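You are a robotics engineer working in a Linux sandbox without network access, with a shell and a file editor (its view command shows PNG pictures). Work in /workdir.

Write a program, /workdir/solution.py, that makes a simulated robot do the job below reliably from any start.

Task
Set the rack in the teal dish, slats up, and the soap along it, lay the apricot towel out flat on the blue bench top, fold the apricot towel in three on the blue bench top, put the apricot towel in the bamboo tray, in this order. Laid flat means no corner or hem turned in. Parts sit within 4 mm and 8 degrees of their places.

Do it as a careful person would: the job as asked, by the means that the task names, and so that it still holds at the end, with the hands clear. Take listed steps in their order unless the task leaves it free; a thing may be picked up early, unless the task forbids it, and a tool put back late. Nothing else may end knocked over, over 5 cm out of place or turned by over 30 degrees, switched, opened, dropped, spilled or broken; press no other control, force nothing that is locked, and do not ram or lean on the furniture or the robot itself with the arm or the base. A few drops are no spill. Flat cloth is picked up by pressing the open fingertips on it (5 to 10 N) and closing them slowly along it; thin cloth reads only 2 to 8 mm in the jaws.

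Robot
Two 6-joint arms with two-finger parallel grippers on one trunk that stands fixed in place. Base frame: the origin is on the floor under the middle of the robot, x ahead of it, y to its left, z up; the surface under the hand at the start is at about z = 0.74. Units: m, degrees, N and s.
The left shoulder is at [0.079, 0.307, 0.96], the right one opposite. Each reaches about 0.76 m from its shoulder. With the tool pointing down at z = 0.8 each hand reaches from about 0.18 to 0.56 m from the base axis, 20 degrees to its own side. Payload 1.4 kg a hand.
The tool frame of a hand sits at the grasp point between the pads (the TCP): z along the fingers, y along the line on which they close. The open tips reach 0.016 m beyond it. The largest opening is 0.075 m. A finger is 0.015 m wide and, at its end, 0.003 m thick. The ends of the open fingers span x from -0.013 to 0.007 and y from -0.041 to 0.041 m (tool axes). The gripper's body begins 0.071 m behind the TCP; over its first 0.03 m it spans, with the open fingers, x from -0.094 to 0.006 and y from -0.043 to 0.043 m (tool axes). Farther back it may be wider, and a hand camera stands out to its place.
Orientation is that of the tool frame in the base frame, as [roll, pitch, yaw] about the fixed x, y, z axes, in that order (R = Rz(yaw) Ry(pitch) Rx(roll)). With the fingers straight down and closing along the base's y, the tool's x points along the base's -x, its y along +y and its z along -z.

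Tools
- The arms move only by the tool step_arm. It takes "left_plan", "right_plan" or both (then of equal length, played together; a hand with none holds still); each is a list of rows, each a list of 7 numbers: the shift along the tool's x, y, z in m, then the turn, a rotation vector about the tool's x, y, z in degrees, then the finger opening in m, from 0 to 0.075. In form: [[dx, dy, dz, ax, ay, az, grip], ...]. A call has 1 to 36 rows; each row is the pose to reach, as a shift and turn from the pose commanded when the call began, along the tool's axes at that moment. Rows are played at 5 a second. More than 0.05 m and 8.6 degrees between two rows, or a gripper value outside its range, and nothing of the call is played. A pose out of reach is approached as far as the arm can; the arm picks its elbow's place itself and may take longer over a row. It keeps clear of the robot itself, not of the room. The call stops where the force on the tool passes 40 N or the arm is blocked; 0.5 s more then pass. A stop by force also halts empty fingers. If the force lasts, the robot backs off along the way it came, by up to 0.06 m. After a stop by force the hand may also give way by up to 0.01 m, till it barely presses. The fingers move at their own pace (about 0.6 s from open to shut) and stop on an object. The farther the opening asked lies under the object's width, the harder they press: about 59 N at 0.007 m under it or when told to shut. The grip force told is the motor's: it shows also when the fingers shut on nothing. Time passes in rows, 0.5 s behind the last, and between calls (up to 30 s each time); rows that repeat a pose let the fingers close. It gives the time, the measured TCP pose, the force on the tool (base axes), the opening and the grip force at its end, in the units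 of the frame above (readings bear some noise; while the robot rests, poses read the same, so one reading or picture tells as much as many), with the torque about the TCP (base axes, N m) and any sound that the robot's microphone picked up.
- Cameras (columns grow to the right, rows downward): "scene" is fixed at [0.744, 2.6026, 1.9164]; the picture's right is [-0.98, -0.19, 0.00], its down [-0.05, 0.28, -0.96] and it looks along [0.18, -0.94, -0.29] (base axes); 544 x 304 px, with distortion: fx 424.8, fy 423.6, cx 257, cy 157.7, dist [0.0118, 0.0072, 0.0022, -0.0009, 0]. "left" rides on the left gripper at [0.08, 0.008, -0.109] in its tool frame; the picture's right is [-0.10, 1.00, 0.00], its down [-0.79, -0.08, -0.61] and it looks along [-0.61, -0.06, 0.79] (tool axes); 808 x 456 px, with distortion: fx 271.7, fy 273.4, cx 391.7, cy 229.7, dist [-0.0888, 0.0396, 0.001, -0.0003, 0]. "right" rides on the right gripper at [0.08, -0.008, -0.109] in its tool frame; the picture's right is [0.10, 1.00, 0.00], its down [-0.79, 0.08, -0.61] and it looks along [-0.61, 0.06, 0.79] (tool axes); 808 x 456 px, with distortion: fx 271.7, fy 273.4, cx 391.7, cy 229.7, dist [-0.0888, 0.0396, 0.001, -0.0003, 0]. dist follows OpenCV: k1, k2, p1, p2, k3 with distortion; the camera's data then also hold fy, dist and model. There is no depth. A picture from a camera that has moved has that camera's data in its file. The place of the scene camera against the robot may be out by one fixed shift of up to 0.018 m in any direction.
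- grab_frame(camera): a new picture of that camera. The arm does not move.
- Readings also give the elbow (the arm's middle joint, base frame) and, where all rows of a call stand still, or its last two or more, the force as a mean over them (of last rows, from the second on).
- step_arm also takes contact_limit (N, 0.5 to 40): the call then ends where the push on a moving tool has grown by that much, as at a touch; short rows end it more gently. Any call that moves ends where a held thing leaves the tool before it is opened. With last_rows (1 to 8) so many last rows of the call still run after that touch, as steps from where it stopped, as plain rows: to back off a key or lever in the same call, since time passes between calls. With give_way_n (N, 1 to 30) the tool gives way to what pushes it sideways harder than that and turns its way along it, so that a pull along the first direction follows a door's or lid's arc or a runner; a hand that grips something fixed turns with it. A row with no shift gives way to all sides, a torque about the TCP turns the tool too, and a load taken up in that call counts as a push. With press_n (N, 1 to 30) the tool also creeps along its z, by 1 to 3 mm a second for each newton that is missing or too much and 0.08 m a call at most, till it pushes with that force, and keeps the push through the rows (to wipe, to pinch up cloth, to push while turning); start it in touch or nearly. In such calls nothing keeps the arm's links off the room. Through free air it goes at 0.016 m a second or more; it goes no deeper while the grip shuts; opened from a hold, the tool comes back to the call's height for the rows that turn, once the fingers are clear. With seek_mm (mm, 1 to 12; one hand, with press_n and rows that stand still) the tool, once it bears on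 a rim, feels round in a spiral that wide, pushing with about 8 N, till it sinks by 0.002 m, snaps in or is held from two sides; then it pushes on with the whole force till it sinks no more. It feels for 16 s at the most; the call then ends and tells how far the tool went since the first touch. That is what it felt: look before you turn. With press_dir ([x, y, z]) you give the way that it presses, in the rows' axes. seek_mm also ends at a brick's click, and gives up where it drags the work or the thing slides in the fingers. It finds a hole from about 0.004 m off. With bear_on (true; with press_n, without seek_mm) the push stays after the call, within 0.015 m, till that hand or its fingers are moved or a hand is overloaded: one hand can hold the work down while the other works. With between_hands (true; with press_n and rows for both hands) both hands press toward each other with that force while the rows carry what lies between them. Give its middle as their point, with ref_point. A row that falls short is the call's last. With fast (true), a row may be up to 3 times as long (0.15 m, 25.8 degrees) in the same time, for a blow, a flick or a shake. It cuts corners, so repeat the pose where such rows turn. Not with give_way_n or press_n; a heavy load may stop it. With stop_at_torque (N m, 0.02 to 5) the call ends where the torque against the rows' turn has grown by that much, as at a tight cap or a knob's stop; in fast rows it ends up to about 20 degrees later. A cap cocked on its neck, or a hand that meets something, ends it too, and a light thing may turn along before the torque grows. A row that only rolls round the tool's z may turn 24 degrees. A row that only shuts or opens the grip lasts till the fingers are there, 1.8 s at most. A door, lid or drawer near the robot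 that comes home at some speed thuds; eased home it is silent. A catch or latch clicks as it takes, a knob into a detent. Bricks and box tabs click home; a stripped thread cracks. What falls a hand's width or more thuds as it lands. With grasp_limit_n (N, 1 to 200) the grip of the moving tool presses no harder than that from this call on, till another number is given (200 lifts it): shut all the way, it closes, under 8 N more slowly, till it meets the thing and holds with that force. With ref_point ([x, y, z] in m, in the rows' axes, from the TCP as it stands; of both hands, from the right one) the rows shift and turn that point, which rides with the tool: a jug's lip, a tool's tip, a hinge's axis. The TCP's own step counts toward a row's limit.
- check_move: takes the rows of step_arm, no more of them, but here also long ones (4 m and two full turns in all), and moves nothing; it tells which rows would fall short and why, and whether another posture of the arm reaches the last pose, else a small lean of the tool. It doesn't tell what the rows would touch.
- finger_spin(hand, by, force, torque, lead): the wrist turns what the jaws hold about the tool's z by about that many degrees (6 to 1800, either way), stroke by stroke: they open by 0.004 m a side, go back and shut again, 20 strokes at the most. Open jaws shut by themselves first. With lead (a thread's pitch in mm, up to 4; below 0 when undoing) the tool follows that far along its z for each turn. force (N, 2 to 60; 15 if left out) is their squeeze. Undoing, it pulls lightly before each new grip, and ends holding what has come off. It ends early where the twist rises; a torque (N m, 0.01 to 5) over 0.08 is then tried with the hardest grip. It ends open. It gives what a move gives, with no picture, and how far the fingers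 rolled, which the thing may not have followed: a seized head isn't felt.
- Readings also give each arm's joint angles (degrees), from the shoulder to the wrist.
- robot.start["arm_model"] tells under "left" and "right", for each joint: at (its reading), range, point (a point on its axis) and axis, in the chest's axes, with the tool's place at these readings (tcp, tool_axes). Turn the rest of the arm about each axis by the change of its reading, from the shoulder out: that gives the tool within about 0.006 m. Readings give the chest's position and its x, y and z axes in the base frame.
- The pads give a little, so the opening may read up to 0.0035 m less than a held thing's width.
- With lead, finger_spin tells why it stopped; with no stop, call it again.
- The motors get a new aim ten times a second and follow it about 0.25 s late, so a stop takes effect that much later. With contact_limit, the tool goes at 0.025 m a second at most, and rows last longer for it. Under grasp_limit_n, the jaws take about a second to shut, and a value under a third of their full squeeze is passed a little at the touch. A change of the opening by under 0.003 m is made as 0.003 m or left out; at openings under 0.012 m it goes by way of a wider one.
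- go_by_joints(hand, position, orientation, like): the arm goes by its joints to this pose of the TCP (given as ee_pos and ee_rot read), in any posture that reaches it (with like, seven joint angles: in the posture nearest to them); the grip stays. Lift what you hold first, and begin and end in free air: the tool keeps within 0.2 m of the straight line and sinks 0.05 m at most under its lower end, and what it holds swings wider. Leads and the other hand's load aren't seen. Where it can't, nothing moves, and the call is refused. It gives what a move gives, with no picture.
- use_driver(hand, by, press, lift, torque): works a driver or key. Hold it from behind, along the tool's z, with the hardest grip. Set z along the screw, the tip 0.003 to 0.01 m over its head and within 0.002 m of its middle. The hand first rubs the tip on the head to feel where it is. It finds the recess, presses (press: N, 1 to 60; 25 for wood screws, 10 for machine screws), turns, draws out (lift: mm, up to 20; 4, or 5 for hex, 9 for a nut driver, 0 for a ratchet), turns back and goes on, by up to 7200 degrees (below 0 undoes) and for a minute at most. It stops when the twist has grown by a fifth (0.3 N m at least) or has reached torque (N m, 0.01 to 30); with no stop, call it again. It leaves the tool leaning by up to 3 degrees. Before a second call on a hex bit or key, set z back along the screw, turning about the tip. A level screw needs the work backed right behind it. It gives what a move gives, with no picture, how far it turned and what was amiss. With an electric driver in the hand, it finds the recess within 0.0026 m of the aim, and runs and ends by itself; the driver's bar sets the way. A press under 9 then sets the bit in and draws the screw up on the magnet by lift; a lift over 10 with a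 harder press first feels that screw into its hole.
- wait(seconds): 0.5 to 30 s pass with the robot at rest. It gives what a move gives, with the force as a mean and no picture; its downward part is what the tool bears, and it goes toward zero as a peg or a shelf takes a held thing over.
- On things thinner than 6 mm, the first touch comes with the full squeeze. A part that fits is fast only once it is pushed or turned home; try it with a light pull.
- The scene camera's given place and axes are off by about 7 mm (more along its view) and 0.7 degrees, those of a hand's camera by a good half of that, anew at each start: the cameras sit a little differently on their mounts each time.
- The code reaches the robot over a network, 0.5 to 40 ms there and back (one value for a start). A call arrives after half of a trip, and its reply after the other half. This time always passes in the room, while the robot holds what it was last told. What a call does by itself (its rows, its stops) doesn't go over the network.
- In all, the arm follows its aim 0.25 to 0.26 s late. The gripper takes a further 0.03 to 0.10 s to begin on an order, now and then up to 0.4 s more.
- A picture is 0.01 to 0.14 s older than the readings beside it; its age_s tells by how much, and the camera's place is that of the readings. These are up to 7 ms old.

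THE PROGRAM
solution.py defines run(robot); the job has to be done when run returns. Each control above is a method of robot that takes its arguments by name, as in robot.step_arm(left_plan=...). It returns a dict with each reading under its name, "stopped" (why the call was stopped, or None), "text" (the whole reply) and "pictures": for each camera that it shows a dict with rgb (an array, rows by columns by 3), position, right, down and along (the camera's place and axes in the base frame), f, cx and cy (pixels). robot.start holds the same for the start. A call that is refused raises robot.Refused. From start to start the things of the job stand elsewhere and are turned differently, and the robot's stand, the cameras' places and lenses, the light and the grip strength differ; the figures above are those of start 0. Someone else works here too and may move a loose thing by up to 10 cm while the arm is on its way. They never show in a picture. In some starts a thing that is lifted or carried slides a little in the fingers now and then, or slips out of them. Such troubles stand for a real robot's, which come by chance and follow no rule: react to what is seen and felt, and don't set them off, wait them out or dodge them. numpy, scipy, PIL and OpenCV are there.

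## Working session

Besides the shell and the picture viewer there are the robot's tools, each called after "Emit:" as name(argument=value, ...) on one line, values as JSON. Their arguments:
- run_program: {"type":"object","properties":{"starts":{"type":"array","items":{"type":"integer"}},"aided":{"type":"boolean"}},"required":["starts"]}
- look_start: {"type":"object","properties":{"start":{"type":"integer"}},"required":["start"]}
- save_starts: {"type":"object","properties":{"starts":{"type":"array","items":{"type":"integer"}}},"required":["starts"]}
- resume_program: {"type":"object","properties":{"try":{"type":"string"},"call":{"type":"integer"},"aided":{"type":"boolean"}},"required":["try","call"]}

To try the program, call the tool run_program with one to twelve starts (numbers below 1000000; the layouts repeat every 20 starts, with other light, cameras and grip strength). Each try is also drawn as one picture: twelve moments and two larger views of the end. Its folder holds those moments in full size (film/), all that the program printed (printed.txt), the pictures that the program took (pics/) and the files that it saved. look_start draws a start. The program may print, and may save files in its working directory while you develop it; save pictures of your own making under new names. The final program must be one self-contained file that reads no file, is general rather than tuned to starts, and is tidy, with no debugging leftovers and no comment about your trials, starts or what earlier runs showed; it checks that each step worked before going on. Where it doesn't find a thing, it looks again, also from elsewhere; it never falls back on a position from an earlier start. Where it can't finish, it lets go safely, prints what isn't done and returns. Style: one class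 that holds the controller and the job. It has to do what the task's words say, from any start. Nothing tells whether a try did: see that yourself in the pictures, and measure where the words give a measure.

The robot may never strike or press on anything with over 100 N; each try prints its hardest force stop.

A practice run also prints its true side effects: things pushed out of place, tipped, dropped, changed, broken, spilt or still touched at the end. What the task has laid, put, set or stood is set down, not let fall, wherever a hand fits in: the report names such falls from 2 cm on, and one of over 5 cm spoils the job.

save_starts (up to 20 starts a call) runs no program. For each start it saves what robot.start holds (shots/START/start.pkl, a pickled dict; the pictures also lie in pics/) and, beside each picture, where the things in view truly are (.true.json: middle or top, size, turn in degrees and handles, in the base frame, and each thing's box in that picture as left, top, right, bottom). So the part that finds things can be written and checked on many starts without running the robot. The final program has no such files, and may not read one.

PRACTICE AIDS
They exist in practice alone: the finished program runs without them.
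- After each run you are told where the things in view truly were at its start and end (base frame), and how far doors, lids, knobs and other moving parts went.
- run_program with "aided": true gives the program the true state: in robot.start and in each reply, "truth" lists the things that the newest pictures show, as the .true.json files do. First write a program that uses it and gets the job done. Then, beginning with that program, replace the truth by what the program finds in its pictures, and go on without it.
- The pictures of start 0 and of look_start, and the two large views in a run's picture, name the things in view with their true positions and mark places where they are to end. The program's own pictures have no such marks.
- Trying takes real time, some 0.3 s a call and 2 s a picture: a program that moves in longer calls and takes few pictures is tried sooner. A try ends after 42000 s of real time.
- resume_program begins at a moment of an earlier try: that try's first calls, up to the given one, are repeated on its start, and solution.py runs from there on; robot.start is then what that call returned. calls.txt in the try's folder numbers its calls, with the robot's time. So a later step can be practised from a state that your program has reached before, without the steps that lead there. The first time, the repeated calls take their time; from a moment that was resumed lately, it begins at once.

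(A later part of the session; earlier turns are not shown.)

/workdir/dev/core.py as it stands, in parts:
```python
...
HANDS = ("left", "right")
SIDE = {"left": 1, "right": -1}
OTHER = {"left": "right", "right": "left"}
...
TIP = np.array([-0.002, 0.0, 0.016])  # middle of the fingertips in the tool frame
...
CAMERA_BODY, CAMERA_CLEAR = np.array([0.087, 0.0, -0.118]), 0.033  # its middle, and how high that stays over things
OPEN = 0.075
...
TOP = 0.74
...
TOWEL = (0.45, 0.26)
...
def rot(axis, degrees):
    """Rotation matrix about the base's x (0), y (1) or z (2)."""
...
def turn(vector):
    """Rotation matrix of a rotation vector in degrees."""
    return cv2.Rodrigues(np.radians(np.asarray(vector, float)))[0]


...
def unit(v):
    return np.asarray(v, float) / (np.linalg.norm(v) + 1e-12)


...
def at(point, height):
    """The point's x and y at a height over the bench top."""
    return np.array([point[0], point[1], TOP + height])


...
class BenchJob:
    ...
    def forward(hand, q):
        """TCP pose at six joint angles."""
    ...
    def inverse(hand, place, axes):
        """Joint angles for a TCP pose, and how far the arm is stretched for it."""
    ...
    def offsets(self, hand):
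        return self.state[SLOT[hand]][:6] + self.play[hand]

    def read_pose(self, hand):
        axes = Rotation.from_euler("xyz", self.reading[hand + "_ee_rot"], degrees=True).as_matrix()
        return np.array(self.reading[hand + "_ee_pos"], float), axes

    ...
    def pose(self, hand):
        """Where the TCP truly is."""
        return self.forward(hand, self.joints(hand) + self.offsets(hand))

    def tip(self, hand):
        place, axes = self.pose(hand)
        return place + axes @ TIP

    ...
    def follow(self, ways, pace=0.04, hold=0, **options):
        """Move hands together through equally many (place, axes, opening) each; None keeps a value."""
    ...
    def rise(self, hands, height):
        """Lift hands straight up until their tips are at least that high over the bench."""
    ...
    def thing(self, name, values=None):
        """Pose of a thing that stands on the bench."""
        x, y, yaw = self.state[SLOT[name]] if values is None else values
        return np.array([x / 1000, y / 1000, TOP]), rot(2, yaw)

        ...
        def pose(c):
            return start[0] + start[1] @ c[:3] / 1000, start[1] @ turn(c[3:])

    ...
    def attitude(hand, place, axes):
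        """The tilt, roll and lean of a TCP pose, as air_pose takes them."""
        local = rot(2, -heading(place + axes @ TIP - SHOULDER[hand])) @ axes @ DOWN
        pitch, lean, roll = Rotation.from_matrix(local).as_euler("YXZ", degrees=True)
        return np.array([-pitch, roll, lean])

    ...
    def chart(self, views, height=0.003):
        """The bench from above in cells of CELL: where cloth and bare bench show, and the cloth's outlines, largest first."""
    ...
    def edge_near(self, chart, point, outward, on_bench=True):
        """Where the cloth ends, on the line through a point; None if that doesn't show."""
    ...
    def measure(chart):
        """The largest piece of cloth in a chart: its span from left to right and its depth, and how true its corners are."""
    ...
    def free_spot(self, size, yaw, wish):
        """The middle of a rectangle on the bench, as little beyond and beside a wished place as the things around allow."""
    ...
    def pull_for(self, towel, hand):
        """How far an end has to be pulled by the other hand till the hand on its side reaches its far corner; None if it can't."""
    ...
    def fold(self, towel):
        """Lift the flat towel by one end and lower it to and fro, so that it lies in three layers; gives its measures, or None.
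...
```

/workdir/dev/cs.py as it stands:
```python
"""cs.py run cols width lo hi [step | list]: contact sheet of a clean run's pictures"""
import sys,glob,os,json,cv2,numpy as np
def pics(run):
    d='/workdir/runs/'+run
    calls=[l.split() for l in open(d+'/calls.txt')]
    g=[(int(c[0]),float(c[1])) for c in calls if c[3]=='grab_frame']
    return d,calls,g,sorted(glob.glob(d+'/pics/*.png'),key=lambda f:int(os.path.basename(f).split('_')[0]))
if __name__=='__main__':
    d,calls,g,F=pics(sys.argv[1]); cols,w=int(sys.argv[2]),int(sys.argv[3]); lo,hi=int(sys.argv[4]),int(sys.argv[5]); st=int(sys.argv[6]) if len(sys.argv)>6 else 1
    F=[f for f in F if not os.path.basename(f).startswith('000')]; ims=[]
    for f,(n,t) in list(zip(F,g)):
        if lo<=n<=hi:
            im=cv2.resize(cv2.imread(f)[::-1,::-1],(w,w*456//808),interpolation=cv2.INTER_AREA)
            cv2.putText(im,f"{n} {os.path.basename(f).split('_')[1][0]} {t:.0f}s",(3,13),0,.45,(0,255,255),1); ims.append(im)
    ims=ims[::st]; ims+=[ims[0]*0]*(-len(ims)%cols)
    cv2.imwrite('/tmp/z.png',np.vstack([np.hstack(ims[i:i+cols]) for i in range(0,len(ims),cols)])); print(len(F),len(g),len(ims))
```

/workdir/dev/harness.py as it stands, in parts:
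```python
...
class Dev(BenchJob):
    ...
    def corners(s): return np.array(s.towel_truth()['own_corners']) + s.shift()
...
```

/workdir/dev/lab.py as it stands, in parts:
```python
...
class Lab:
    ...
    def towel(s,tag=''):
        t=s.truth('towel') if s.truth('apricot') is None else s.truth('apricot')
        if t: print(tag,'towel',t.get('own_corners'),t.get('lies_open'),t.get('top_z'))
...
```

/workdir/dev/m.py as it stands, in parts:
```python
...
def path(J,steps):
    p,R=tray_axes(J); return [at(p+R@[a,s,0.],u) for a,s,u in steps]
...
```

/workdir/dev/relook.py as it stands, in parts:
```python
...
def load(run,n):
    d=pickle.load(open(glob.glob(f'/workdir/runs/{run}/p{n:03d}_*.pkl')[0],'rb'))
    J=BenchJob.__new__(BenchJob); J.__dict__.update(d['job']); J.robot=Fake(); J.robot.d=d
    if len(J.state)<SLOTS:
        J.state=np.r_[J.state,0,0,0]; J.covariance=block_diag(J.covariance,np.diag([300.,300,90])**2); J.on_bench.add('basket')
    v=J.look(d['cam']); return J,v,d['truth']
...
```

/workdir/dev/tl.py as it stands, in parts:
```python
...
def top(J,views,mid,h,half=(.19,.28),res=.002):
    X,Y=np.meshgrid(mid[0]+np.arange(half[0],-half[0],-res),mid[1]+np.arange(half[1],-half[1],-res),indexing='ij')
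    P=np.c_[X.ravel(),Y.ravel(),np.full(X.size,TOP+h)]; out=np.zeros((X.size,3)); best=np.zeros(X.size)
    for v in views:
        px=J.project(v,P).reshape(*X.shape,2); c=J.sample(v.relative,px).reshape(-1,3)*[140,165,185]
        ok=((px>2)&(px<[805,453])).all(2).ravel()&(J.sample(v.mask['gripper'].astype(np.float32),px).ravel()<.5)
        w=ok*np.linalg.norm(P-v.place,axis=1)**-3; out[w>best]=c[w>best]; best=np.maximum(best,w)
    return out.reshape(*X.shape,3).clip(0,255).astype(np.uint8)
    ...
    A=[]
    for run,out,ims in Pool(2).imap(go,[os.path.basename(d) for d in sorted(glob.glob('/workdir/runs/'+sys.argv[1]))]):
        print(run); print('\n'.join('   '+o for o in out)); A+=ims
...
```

```bash
cd /workdir/dev; cat part1_motion.py; cat dry.py | head -60
```

```text
    # ------------------------------------------------------------------ kinematics

    @staticmethod
    def forward(hand, q):
        """TCP pose at six joint angles."""
        axes = rot(2, -SIDE[hand] * q[0])
        place = SHOULDER[hand] + axes[:, 0] * SHOULDER_OUT
        for angle, link in ((q[1], (0, 0, UPPER_ARM)), (q[2] - 90, (FOREARM[0], 0, FOREARM[1])),
                            (q[3] - 90, (0, 0, -WRIST_DROP))):
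            axes = axes @ rot(1, angle)
            place = place + axes @ link
        axes = axes @ rot(0, SIDE[hand] * (q[4] - 90)) @ rot(2, SIDE[hand] * q[5])
        return place + axes @ WRIST_TO_TCP, axes @ DOWN

    @staticmethod
    def inverse(hand, place, axes):
        """Joint angles for a TCP pose, and how far the arm is stretched for it."""
        wrist = place - axes @ DOWN @ WRIST_TO_TCP - SHOULDER[hand]
        swing = heading(wrist)
        local = rot(2, -swing) @ axes @ DOWN
        pitch = np.arctan2(local[0, 2], local[2, 2])
        out = np.hypot(*wrist[:2]) - SHOULDER_OUT + WRIST_DROP * np.sin(pitch)
        up = wrist[2] + WRIST_DROP * np.cos(pitch)
        stretch, forearm = np.hypot(out, up), np.hypot(*FOREARM)
        bend = np.arccos(np.clip((stretch ** 2 - UPPER_ARM ** 2 - forearm ** 2) / (2 * UPPER_ARM * forearm), -1, 1))
        q2 = np.arctan2(out, up) - np.arctan2(forearm * np.sin(bend), UPPER_ARM + forearm * np.cos(bend))
        q3 = bend + np.arctan2(FOREARM[1], FOREARM[0])
        q5 = np.pi / 2 - SIDE[hand] * np.arcsin(np.clip(local[1, 2], -1, 1))
        q6 = SIDE[hand] * np.arctan2(local[1, 0], local[1, 1])
        return np.r_[-SIDE[hand] * swing, np.degrees([q2, q3, pitch - q2 - q3 + np.pi, q5, q6])], stretch

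    def slack(self, hand, place, axes, joints=6):
        """How much room the arm has left at a pose, in degrees or mm; below 0 it is out of reach."""
        q, stretch = self.inverse(hand, place, axes)
        q = q - self.offsets(hand)
        return min(*np.minimum(q - JOINT_LOW, JOINT_HIGH - q)[:joints], (FULL_STRETCH - stretch) * 1000)

    def offsets(self, hand):
        return self.state[SLOT[hand]][:6] + self.play[hand]

    def read_pose(self, hand):
        axes = Rotation.from_euler("xyz", self.reading[hand + "_ee_rot"], degrees=True).as_matrix()
        return np.array(self.reading[hand + "_ee_pos"], float), axes

    def joints(self, hand):
        return self.inverse(hand, *self.read_pose(hand))[0]

    def pose(self, hand):
        """Where the TCP truly is."""
        return self.forward(hand, self.joints(hand) + self.offsets(hand))

    def tip(self, hand):
        place, axes = self.pose(hand)
        return place + axes @ TIP

    def width(self, hand):
        return self.reading[hand + "_gripper_width"]

    # ------------------------------------------------------------------ motion

    def step(self, **arguments):
        reply = self.robot.step_arm(**arguments)
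        self.reading.update(reply)
        return reply["stopped"]

    def between(self, hand, start, end, count):
        """Poses from start to end: in a straight line where the arm can follow that, else by its joints."""
        parts = np.arange(1, count + 1) / count
        line = [start[0] + (end[0] - start[0]) * t for t in parts]
        change = turn_of(end[1] @ start[1].T)
        q0, q1 = self.inverse(hand, *start)[0], self.inverse(hand, *end)[0]
        by_joints = [self.forward(hand, q0 + (q1 - q0) * t) for t in parts]
        least = min(0.0, self.slack(hand, *start), self.slack(hand, *end)) - 1.0
        for way in ([(p, turn(change * t) @ start[1]) for p, t in zip(line, parts)],
                    [(p, pose[1]) for p, pose in zip(line, by_joints)]):
            if all(self.slack(hand, *pose) >= least for pose in way):
                return way
        return by_joints

    def follow(self, ways, pace=0.04, hold=0, **options):
        """Move hands together through equally many (place, axes, opening) each; None keeps a value."""
        last = {hand: self.pose(hand) for hand in ways}
        rows = {hand: [] for hand in ways}
        for goals in zip(*ways.values()):
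            ends = {hand: (last[hand][0] if g[0] is None else np.asarray(g[0], float),
                           last[hand][1] if g[1] is None else g[1]) for hand, g in zip(ways, goals)}
            count = 1
            while True:
                legs = {hand: [last[hand]] + self.between(hand, last[hand], ends[hand], count) for hand in ways}
                excess = max(self.stride(a, b, pace, 7.5) for leg in legs.values() for a, b in zip(leg, leg[1:]))
                if excess <= 1.0 or count > 100:
                    break
                count = max(count + 1, int(np.ceil(count * excess)))
            for hand, goal in zip(ways, goals):
                opening = self.grip[hand] if goal[2] is None else goal[2]
                rows[hand] += [(*pose, opening) for pose in legs[hand][1:]]
                self.grip[hand] = opening
            last = ends
        return self.play_rows({hand: rows[hand] + rows[hand][-1:] * hold for hand in ways}, **options)

    @staticmethod
    def stride(a, b, length, angle):
        """The step between two poses, as a share of the greatest one allowed."""
        return max(np.linalg.norm(b[0] - a[0]) / length, np.linalg.norm(turn_of(b[1] @ a[1].T)) / angle)

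    def play_rows(self, rows, yielding=False, **options):
        """Send rows of true poses, with each joint's aim ahead of the joint by what its friction holds back.

        What else an arm falls short by is made up for in the next call; yielding arms don't pull against each other for it.
        """
        aims, limits = {}, np.array([0.0495, 8.5]) * (3 if options.get("fast") else 1)
        for hand in rows:
            self.free_elbow(hand)
            before, lead = self.joints(hand), self.lead[hand]
            aims[hand] = [(before + lead, rows[hand][0][2])]
            for (place, axes, opening), lift in zip(rows[hand], self.lifts_over_soap(rows[hand])):
                q = self.bent(self.inverse(hand, place + [0, 0, lift], axes)[0] - self.offsets(hand), LEAST_BEND)
                lead = np.clip(lead + 12 * (q - before), -FRICTION, FRICTION)
                aims[hand].append((q + lead, opening))
                before = q
        i = 1
        while i < len(next(iter(aims.values()))):
            if all(self.stride(self.forward(hand, aim[i - 1][0]), self.forward(hand, aim[i][0]), *limits) <= 1
                   for hand, aim in aims.items()):
                i += 1
            else:
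                for aim in aims.values():
                    aim.insert(i, ((aim[i - 1][0] + aim[i][0]) / 2, aim[i][1]))
        for first in range(0, i - 1, 36):
            plans = {}
            for hand, aim in aims.items():
                p0, r0 = self.forward(hand, aim[first][0])
                poses = [(*self.forward(hand, q), opening) for q, opening in aim[first + 1:first + 37]]
                plans[hand + "_plan"] = [[float(v) for v in (*(r0.T @ (p - p0)), *turn_of(r0.T @ r), opening)]
                                         for p, r, opening in poses]
            stopped = self.step(**plans, **options)
            if any(np.linalg.norm(self.forward(hand, aim[:first + 37][-1][0])[0] - self.read_pose(hand)[0]) > 0.04
                   for hand, aim in aims.items()):
                stopped = stopped or "fell short"
            for hand, aim in aims.items():
                self.lead[hand] = np.zeros(6) if stopped else self.lead_left(hand, aim[:first + 37][-1][0], yielding)
            if stopped:
                return stopped
        return None

    def lifts_over_soap(self, rows):
        """By how much each row is raised, so that the hand's camera passes over the soap once that is in its place."""
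        cameras = np.array([place + axes @ CAMERA_BODY for place, axes, _ in rows])
        over = (self.distance("dish", cameras) < 0.03) & (self.steps_done > 1)
        lacks, count = over * (TOP + STANDING["dish"] + CAMERA_CLEAR - cameras[:, 2]), np.arange(len(rows))
        lifts = np.max(lacks - 0.012 * np.abs(count - count[:, None]), 1)
        return np.maximum(0.0, np.r_[lifts[:-1], lacks[-1]])

    @staticmethod
    def bent(q, least):
        """Joint angles with the elbow bent by that much at least, and the hand turned as before."""
        return q + max(0.0, least - q[2]) * np.array([0, -0.5, 1, -0.5, 0, 0])

    def free_elbow(self, hand):
        """Bend an elbow again that has gone through the straight arm; rows can't do that."""
        if self.reading[hand + "_joint angles"][3] < 16:
            q = self.bent(self.joints(hand), LEAST_BEND + 10)
            place, axes = self.forward(hand, q)
            self.reading.update(self.robot.go_by_joints(
                hand=hand, position=place.tolist(), like=np.insert(q, 2, 0.0).tolist(),
                orientation=Rotation.from_matrix(axes).as_euler("xyz", degrees=True).tolist()))
            self.lead[hand] = np.zeros(6)

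    def lead_left(self, hand, aim, yielding):
        """How far an aim is taken to lie ahead of the joints: by their friction, and by the pull of cloth between the hands."""
        place, axes = self.read_pose(hand)
        outward = unit(place - self.read_pose(OTHER[hand])[0])
        held_back = max(0.0, (self.forward(hand, aim)[0] - place) @ outward) if yielding else 0.0
        free = self.inverse(hand, place + held_back * outward, axes)[0]
        return free - self.joints(hand) + np.clip(aim - free, -FRICTION, FRICTION)

    def move(self, hand, place=None, axes=None, opening=None, **options):
        return self.follow({hand: [(place, axes, opening)]}, **options)

    def settle(self, hand, place, axes, within=0.001, tries=4):
        """Work a hand up to a pose against the joints' friction; its height may be off by twice as much."""
        for attempt in range(tries + 1):
            now = self.pose(hand)
            if np.linalg.norm((now[0] - place) * [1, 1, 0.5]) < within and self.stride(now, (now[0], axes), 1, 1.2) < 1:
                return True
            if attempt < tries:
                self.move(hand, place, axes, pace=0.012)
        return False

    def set_grip(self, hands, opening, rows=2, **options):
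        for hand in hands:
            self.grip[hand], self.lead[hand] = opening, np.clip(self.lead[hand], -FRICTION, FRICTION)
        return self.step(**{hand + "_plan": [[0.0] * 6 + [float(opening)]] * rows for hand in hands}, **options)

    def rise(self, hands, height):
        """Lift hands straight up until their tips are at least that high over the bench."""
        ways = {}
        for hand in hands:
            lack = TOP + height - self.tip(hand)[2]
            if lack > 0.005:
                ways[hand] = [(self.pose(hand)[0] + [0, 0, lack], None, None)]
        if ways:
            self.follow(ways)

    @staticmethod
    def rest_pose(hand):
        return np.array([0.27, 0.4 * SIDE[hand], 0.98]), facing(0.0)

# kinematic dry run of an experiment: dry.py file layout
from lay import *
import guard,traceback,sys
def log(*a): print('  ',*a)
class D(BenchJob):
    worst=1
    def note(s,*a): print('  #',*a,[(s.tip(h)-[0,0,TOP]).round(3).tolist() for h in HANDS],[s.attitude(h,*s.pose(h)).round().tolist() for h in HANDS],'gap %.3f'%s.worst); s.worst=1
    def look(s,h): return None
    def step(s,**k):
        P={h:s.read_pose(h) for h in HANDS}; n=max(len(k.get(h+'_plan',[])) for h in HANDS)
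        g,who=min(guard.gap(*[(P[h][0]+P[h][1]@k[h+'_plan'][i][:3],P[h][1]@turn(k[h+'_plan'][i][3:6])) if h+'_plan' in k else P[h] for h in HANDS],True) for i in range(n))
        s.worst=min(s.worst,g); s.rows=getattr(s,'rows',0)+n+2.5
        if g<.012: print('   GUARD',round(g,3),[int(w) for w in who],[f.name for f in traceback.extract_stack()[-6:-2]])
        for h in HANDS:
            if h+'_plan' in k:
                p0,r0=s.read_pose(h); worst=99; low=1
                for r in k[h+'_plan']:
                    p,R=p0+r0@r[:3],r0@turn(r[3:6]); q,st=s.inverse(h,p,R); worst=min(worst,(q-JOINT_LOW).min(),(JOINT_HIGH-q).min(),(FULL_STRETCH-st)*1e3)
                    c=p+R@CAMERA_BODY; low=min(low,c[2]-TOP-s.obstacle_height(c,.025))
                if worst<1: print('   SHORT',h,round(worst,1),q.round(),[f.name for f in traceback.extract_stack()[-6:-2]])
                if low<.025: print('   CAMERA',h,round(low,3),[f.name for f in traceback.extract_stack()[-6:-2]])
                if 'press_n' in k: p=p-[0,0,min(.03,s.tip(h)[2]-TOP-.003)]
                s.reading[h+'_ee_pos']=p; s.reading[h+'_ee_rot']=Rotation.from_matrix(R).as_euler('xyz',degrees=True); s.reading[h+'_gripper_width']=max(r[6],.003); s.lead[h]=np.zeros(6)
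if __name__=='__main__':
    exec(open(sys.argv[1]).read()); snap=lambda J,h,t:J.note(t)
    J,T=layout(7,D); J.corners=lambda:np.array([[495,-174,748],[754,-189,743],[754,258,743],[506,256,744]])/1e3
    J.follow({h:[(*J.air_pose(h,at((.52,.04+.19*SIDE[h]),.02)),0.)] for h in HANDS}); main(J); print('sim',J.rows/5)
```

```bash
cd /workdir/dev; export PYTHONPATH=$PYTHONPATH:.:/tmp; cat > /tmp/d1.py <<'P'
from relook import *
import traceback
run=sys.argv[1]; n=int(sys.argv[2])
L=[load(run,n+k) for k in (0,1,3,4)]; J=L[-1][0]; V=[l[1] for l in L]; towel=J.measure(J.chart(V))
class D(BenchJob):
    def note(s,*a): pass
    def look(s,h): return V[0]
    def hover(s,hand,place,axes):
        above = place + [0, 0, 0.055] - 0.025 * unit(axes[:, 0] * [-1, -1, 0])
        s.rise([hand], 0.08); s.follow({hand: [(above + [0, 0, 0.04], axes, OPEN), (above, axes, OPEN)]}, hold=1); return towel.chart
    def same_corner(s,c,k,w): return None
    def free_elbow(s,h): pass
    def inspect(s,*a): raise SystemExit
    def step(s,**k):
        P,A=s.thing('dish')
        for h in HANDS:
            if h+'_plan' in k:
                p0,r0=s.read_pose(h); out=[]
                for r in k[h+'_plan']:
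                    p,R=p0+r0@r[:3],r0@turn(r[3:6])
                    if 'press_n' in k: p=p-[0,0,min(.03,s.tip(h)[2]-TOP-.003)]
                    tp,tR=s.forward(h,s.inverse(h,p,R)[0]+s.offsets(h)); c=tp+tR@CAMERA_BODY
                    soap=np.array([.035,.022,.012]); g=lambda x:np.linalg.norm(np.maximum(np.abs((x-at(P,.038))@A)-soap,0))
                    out.append((g(c),(c-P)@A*1e3,(tp+tR@TIP-P)@A*1e3,s.attitude(h,tp,tR)))
                w=min(out,key=lambda o:o[0])
                if w[0]<.07: print(h,'cam gap %.0f'%(w[0]*1e3),'cam',w[1],'tip',w[2],w[3],[f.name for f in traceback.extract_stack()[-6:-2]])
                s.reading[h+'_ee_pos']=p; s.reading[h+'_ee_rot']=Rotation.from_matrix(R).as_euler('xyz',degrees=True); s.reading[h+'_gripper_width']=max(r[6],.003); s.lead[h]=np.zeros(6)
J.__class__=D; J.steps_done=3; J.reading['time_s']=0
print(J.thing('dish'),{k:v.round(3).tolist() for k,v in towel.corners.items()},{h:J.pull_for(towel,h) for h in HANDS})
J.fold(towel)
P
python3 /tmp/d1.py 058_start605 303
```

```text
(array([0.5, 0. , 0.7]), array([[ 0.2,  1. ,  0. ],
       [-1. ,  0.2,  0. ],
       [ 0. ,  0. ,  1. ]])) {(-1, -1): [0.523, -0.075, 0.74], (-1, 1): [0.529, 0.343, 0.74], (1, -1): [0.785, -0.097, 0.74], (1, 1): [0.781, 0.353, 0.74]} {'left': None, 'right': np.float64(0.07)}
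left cam gap 53 cam [ 47.5 -66.1  77.5] tip [95.6 68.8  4.2] [26.  26.3 14.1] ['take_corner', 'pinch', 'move', 'follow']
left cam gap 53 cam [ 47.3 -66.6  76.3] tip [95.4 68.3  3. ] [26.  26.4 14.1] ['fold', 'take_end', 'take_corner', 'pinch']
left cam gap 58 cam [ 45.4 -72.2  76.3] tip [93.5 62.7  3. ] [25.9 26.6 14.3] ['fold', 'take_end', 'take_corner', 'pinch']
left cam gap 65 cam [-45.7 -85.6  47.1] tip [81.9  9.9 25.2] [48.6 -0.  -0.1] ['take_end', 'pull_corner', 'move', 'follow']
right cam gap 45 cam [ 37.6 -23.2  95.1] tip [130.9  83.5  19. ] [ 21.6 -52.1 -19.2] ['fold', 'lead_end', 'lead_edge', 'sweep']
right cam gap 45 cam [ 37.6 -23.2  95.1] tip [130.9  83.5  19. ] [ 21.6 -52.1 -19.2] ['<module>', 'fold', 'let_go']
right cam gap 52 cam [ 35.5 -25.3 102. ] tip [128.2  82.1  26.1] [ 21.8 -52.2 -19.2] ['<module>', 'fold', 'let_go', 'sweep']
```

```bash
cd /workdir/dev; export PYTHONPATH=$PYTHONPATH:.:/tmp; python3 cs.py 058_start606 4 480 532 588; cp /tmp/z.png /tmp/za.png; python3 cs.py 058_start618 4 480 361 417
```

```text
167 167 16
406 406 16
```

View /tmp/za.png

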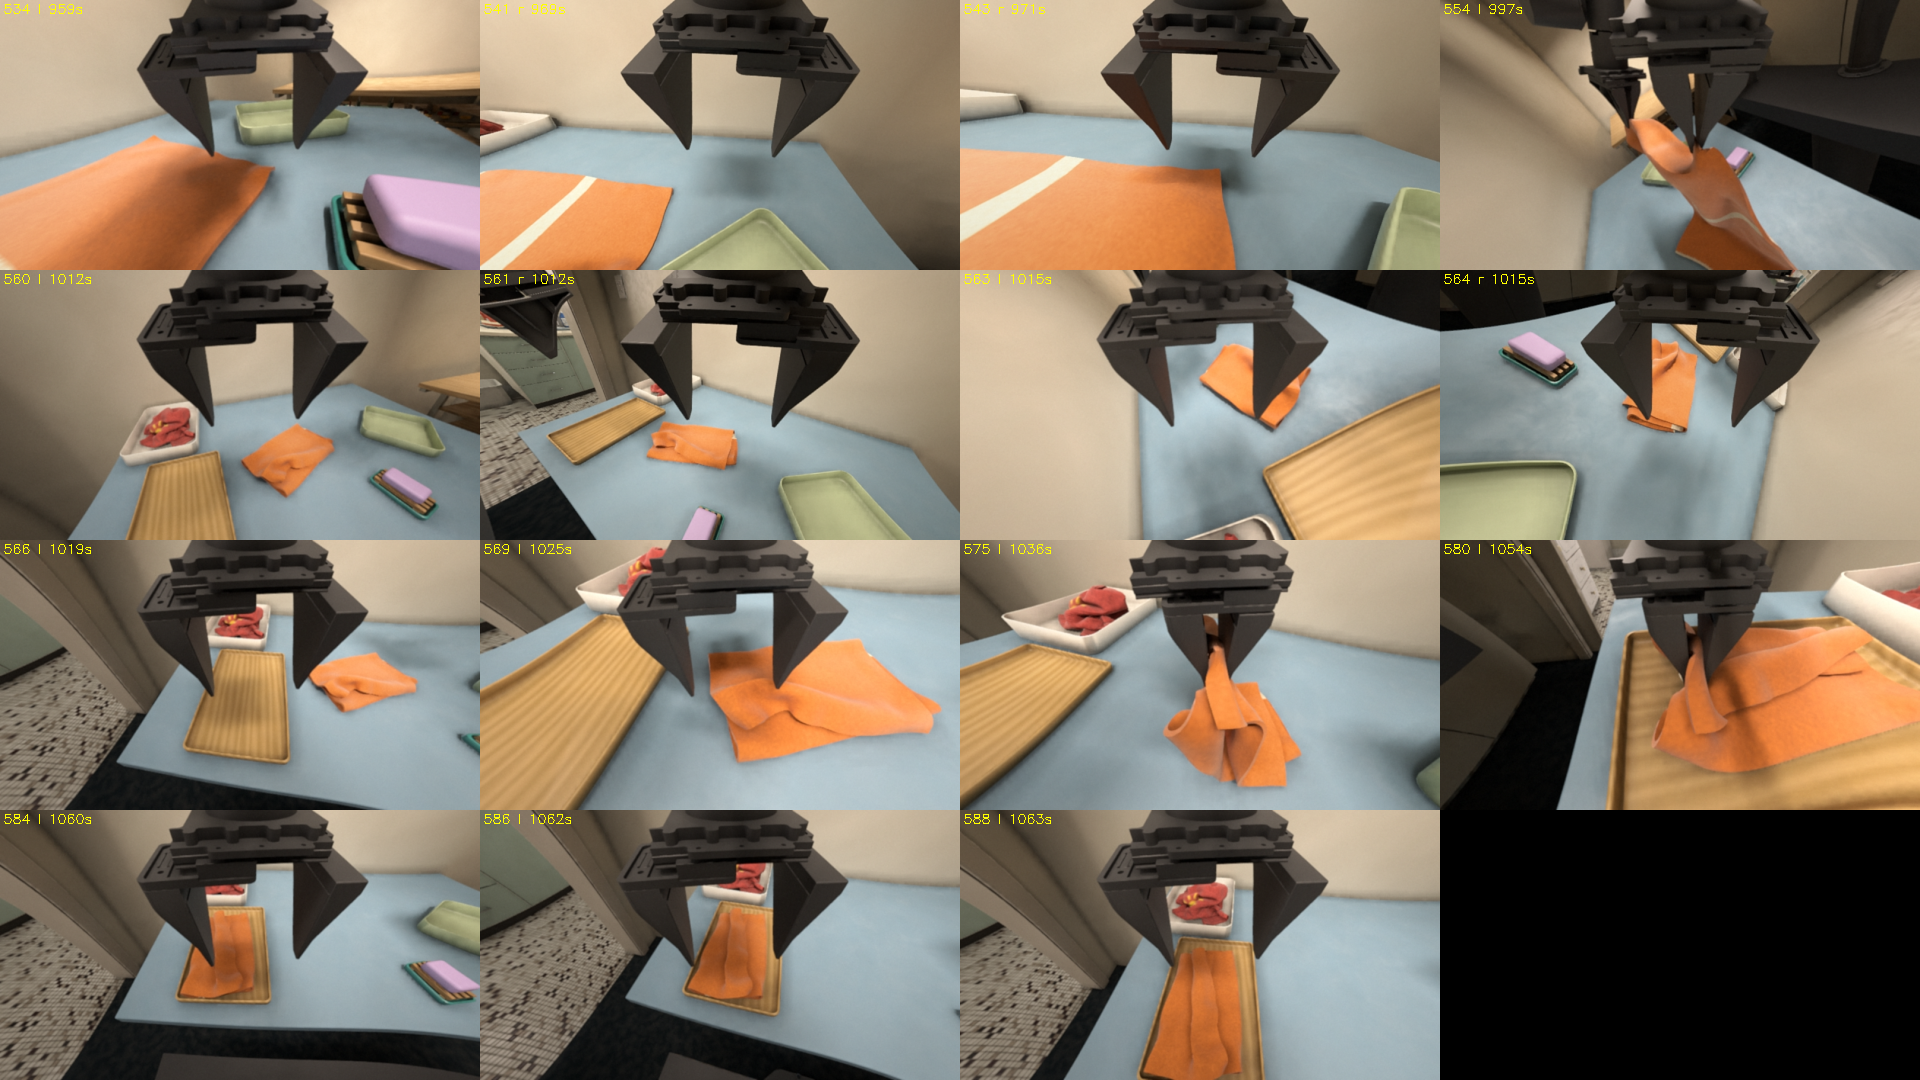

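View /tmp/z.png

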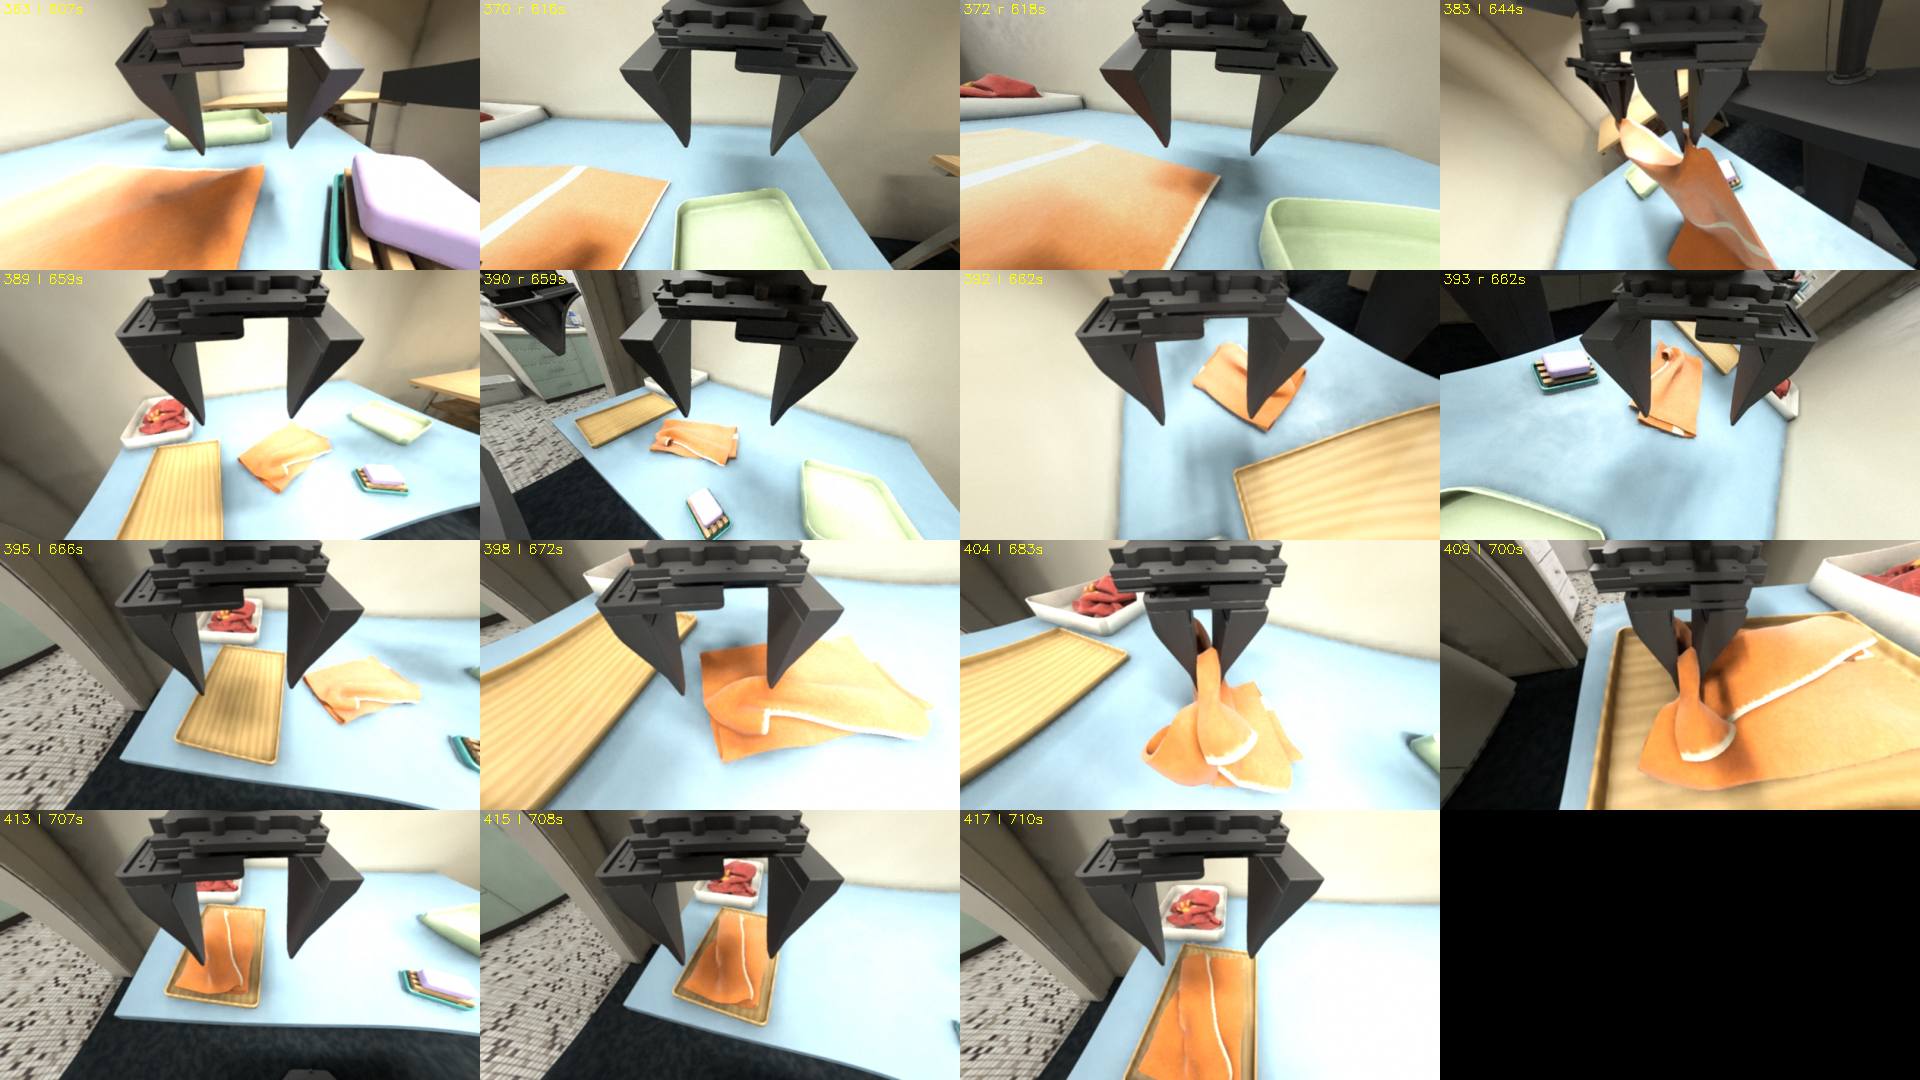

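```bash
cd /workdir/dev; export PYTHONPATH=$PYTHONPATH:.:/tmp; for d in ../runs/05[02]_*; do echo -n "$(basename $d):$(ls $d/p*.pkl 2>/dev/null | wc -l) "; done; echo; cat > /tmp/o1.py <<'P'
from tl import *
import json
def go(run):
    d,calls,g,F=pics(run); T=dict(g); H={a[0]:os.path.basename(f)[:-4].split('_')[1][0] for a,f in zip(g,F[3:])}; ims=[]; out=[]
    for n in sorted(T):
        if n>100 and [H.get(n+k) for k in (0,1,3,4)]==list('lrlr'):
            prev=max(m for m in T if m<n)
            if n-prev>7: continue
            J0,v0,_=load(run,prev)
            if not .27<J0.tip(v0.hand)[2]-TOP<.36: continue
            L=[load(run,n+k) for k in (0,1,3,4)]; J=L[-1][0]; V=[l[1] for l in L]
            hand=OTHER[v0.hand]; side=SIDE[hand]; skew=-15.*side
            stack=J0.free_spot((TOWEL[0]/3+.02,TOWEL[1]+.02),skew,(.56,-.02*side)); ahead,aside=rot(2,skew)[:,0],side*rot(2,skew)[:,1]
            expected=stack+.015*ahead+TOWEL[1]/2*aside; edge=J0.edge_near(J0.chart([v0]),expected,aside); s0=stack
            if edge is not None: stack=stack+edge-expected
            f=J.measure(J.chart(V,.012)); mid=stack
            im=np.ascontiguousarray(top(J,V[:2],mid,.012,(.14,.19),.001)[...,::-1])[:280,:380].copy()
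            px=lambda p:(int((mid[1]+.19-p[1])*1e3),int((mid[0]+.14-p[0])*1e3))
            cv2.polylines(im,[np.array([px(stack+i*.075*ahead+j*.13*aside) for i,j in((1,1),(1,-1),(-1,-1),(-1,1))])],True,(255,0,0),1)
            for j in(-1,1): cv2.circle(im,px(stack-.062*ahead+j*.11*aside),3,(0,0,0),-1)
            tip=J0.tip(v0.hand); e=(tip-s0)
            cv2.putText(im,f'{run[-3:]} {n} {hand[0]} st {s0[0]:.2f} {s0[1]:.2f} lat {(stack-s0)@aside*1e3:.0f} tip {e@ahead*1e3:.0f} {e@aside*1e3:.0f} {e[2]*1e3:.0f}',(3,13),0,.45,(0,0,0),1)
            cv2.putText(im,f'att {J0.attitude(v0.hand,*J0.pose(v0.hand)).round()}',(3,273),0,.45,(0,0,0),1)
            ims.append((hand,im))
    return ims
if __name__=='__main__':
    A=[]
    for ims in Pool(2).imap(go,[os.path.basename(d) for p in sys.argv[1:] for d in sorted(glob.glob('/workdir/runs/'+p))]): A+=ims
    for h in HANDS:
        ims=[im for hh,im in A if hh==h]; print(h,len(ims)); ims+=[ims[0]*0]*(-len(ims)%5); cv2.imwrite(f'/tmp/z_{h}.png',np.vstack([np.hstack(ims[i:i+5]) for i in range(0,len(ims),5)]))
P
time python3 /tmp/o1.py '058_*' '052_*' '050_*'
```

```text
050_start540:126 050_start541:76 050_start542:102 050_start543:72 050_start544:88 050_start546:126 050_start547:95 050_start550:87 050_start551:105 050_start552:130 050_start554:96 050_start557:159 052_start545:81 052_start548:171 052_start549:84 052_start553:99 052_start555:175 052_start556:128 052_start558:178 052_start559:79 052_start560:142 052_start563:131 052_start567:166 052_start571:217 
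left 20
right 25
real	0m23.571s
user	0m44.553s
sys	0m1.216s
```

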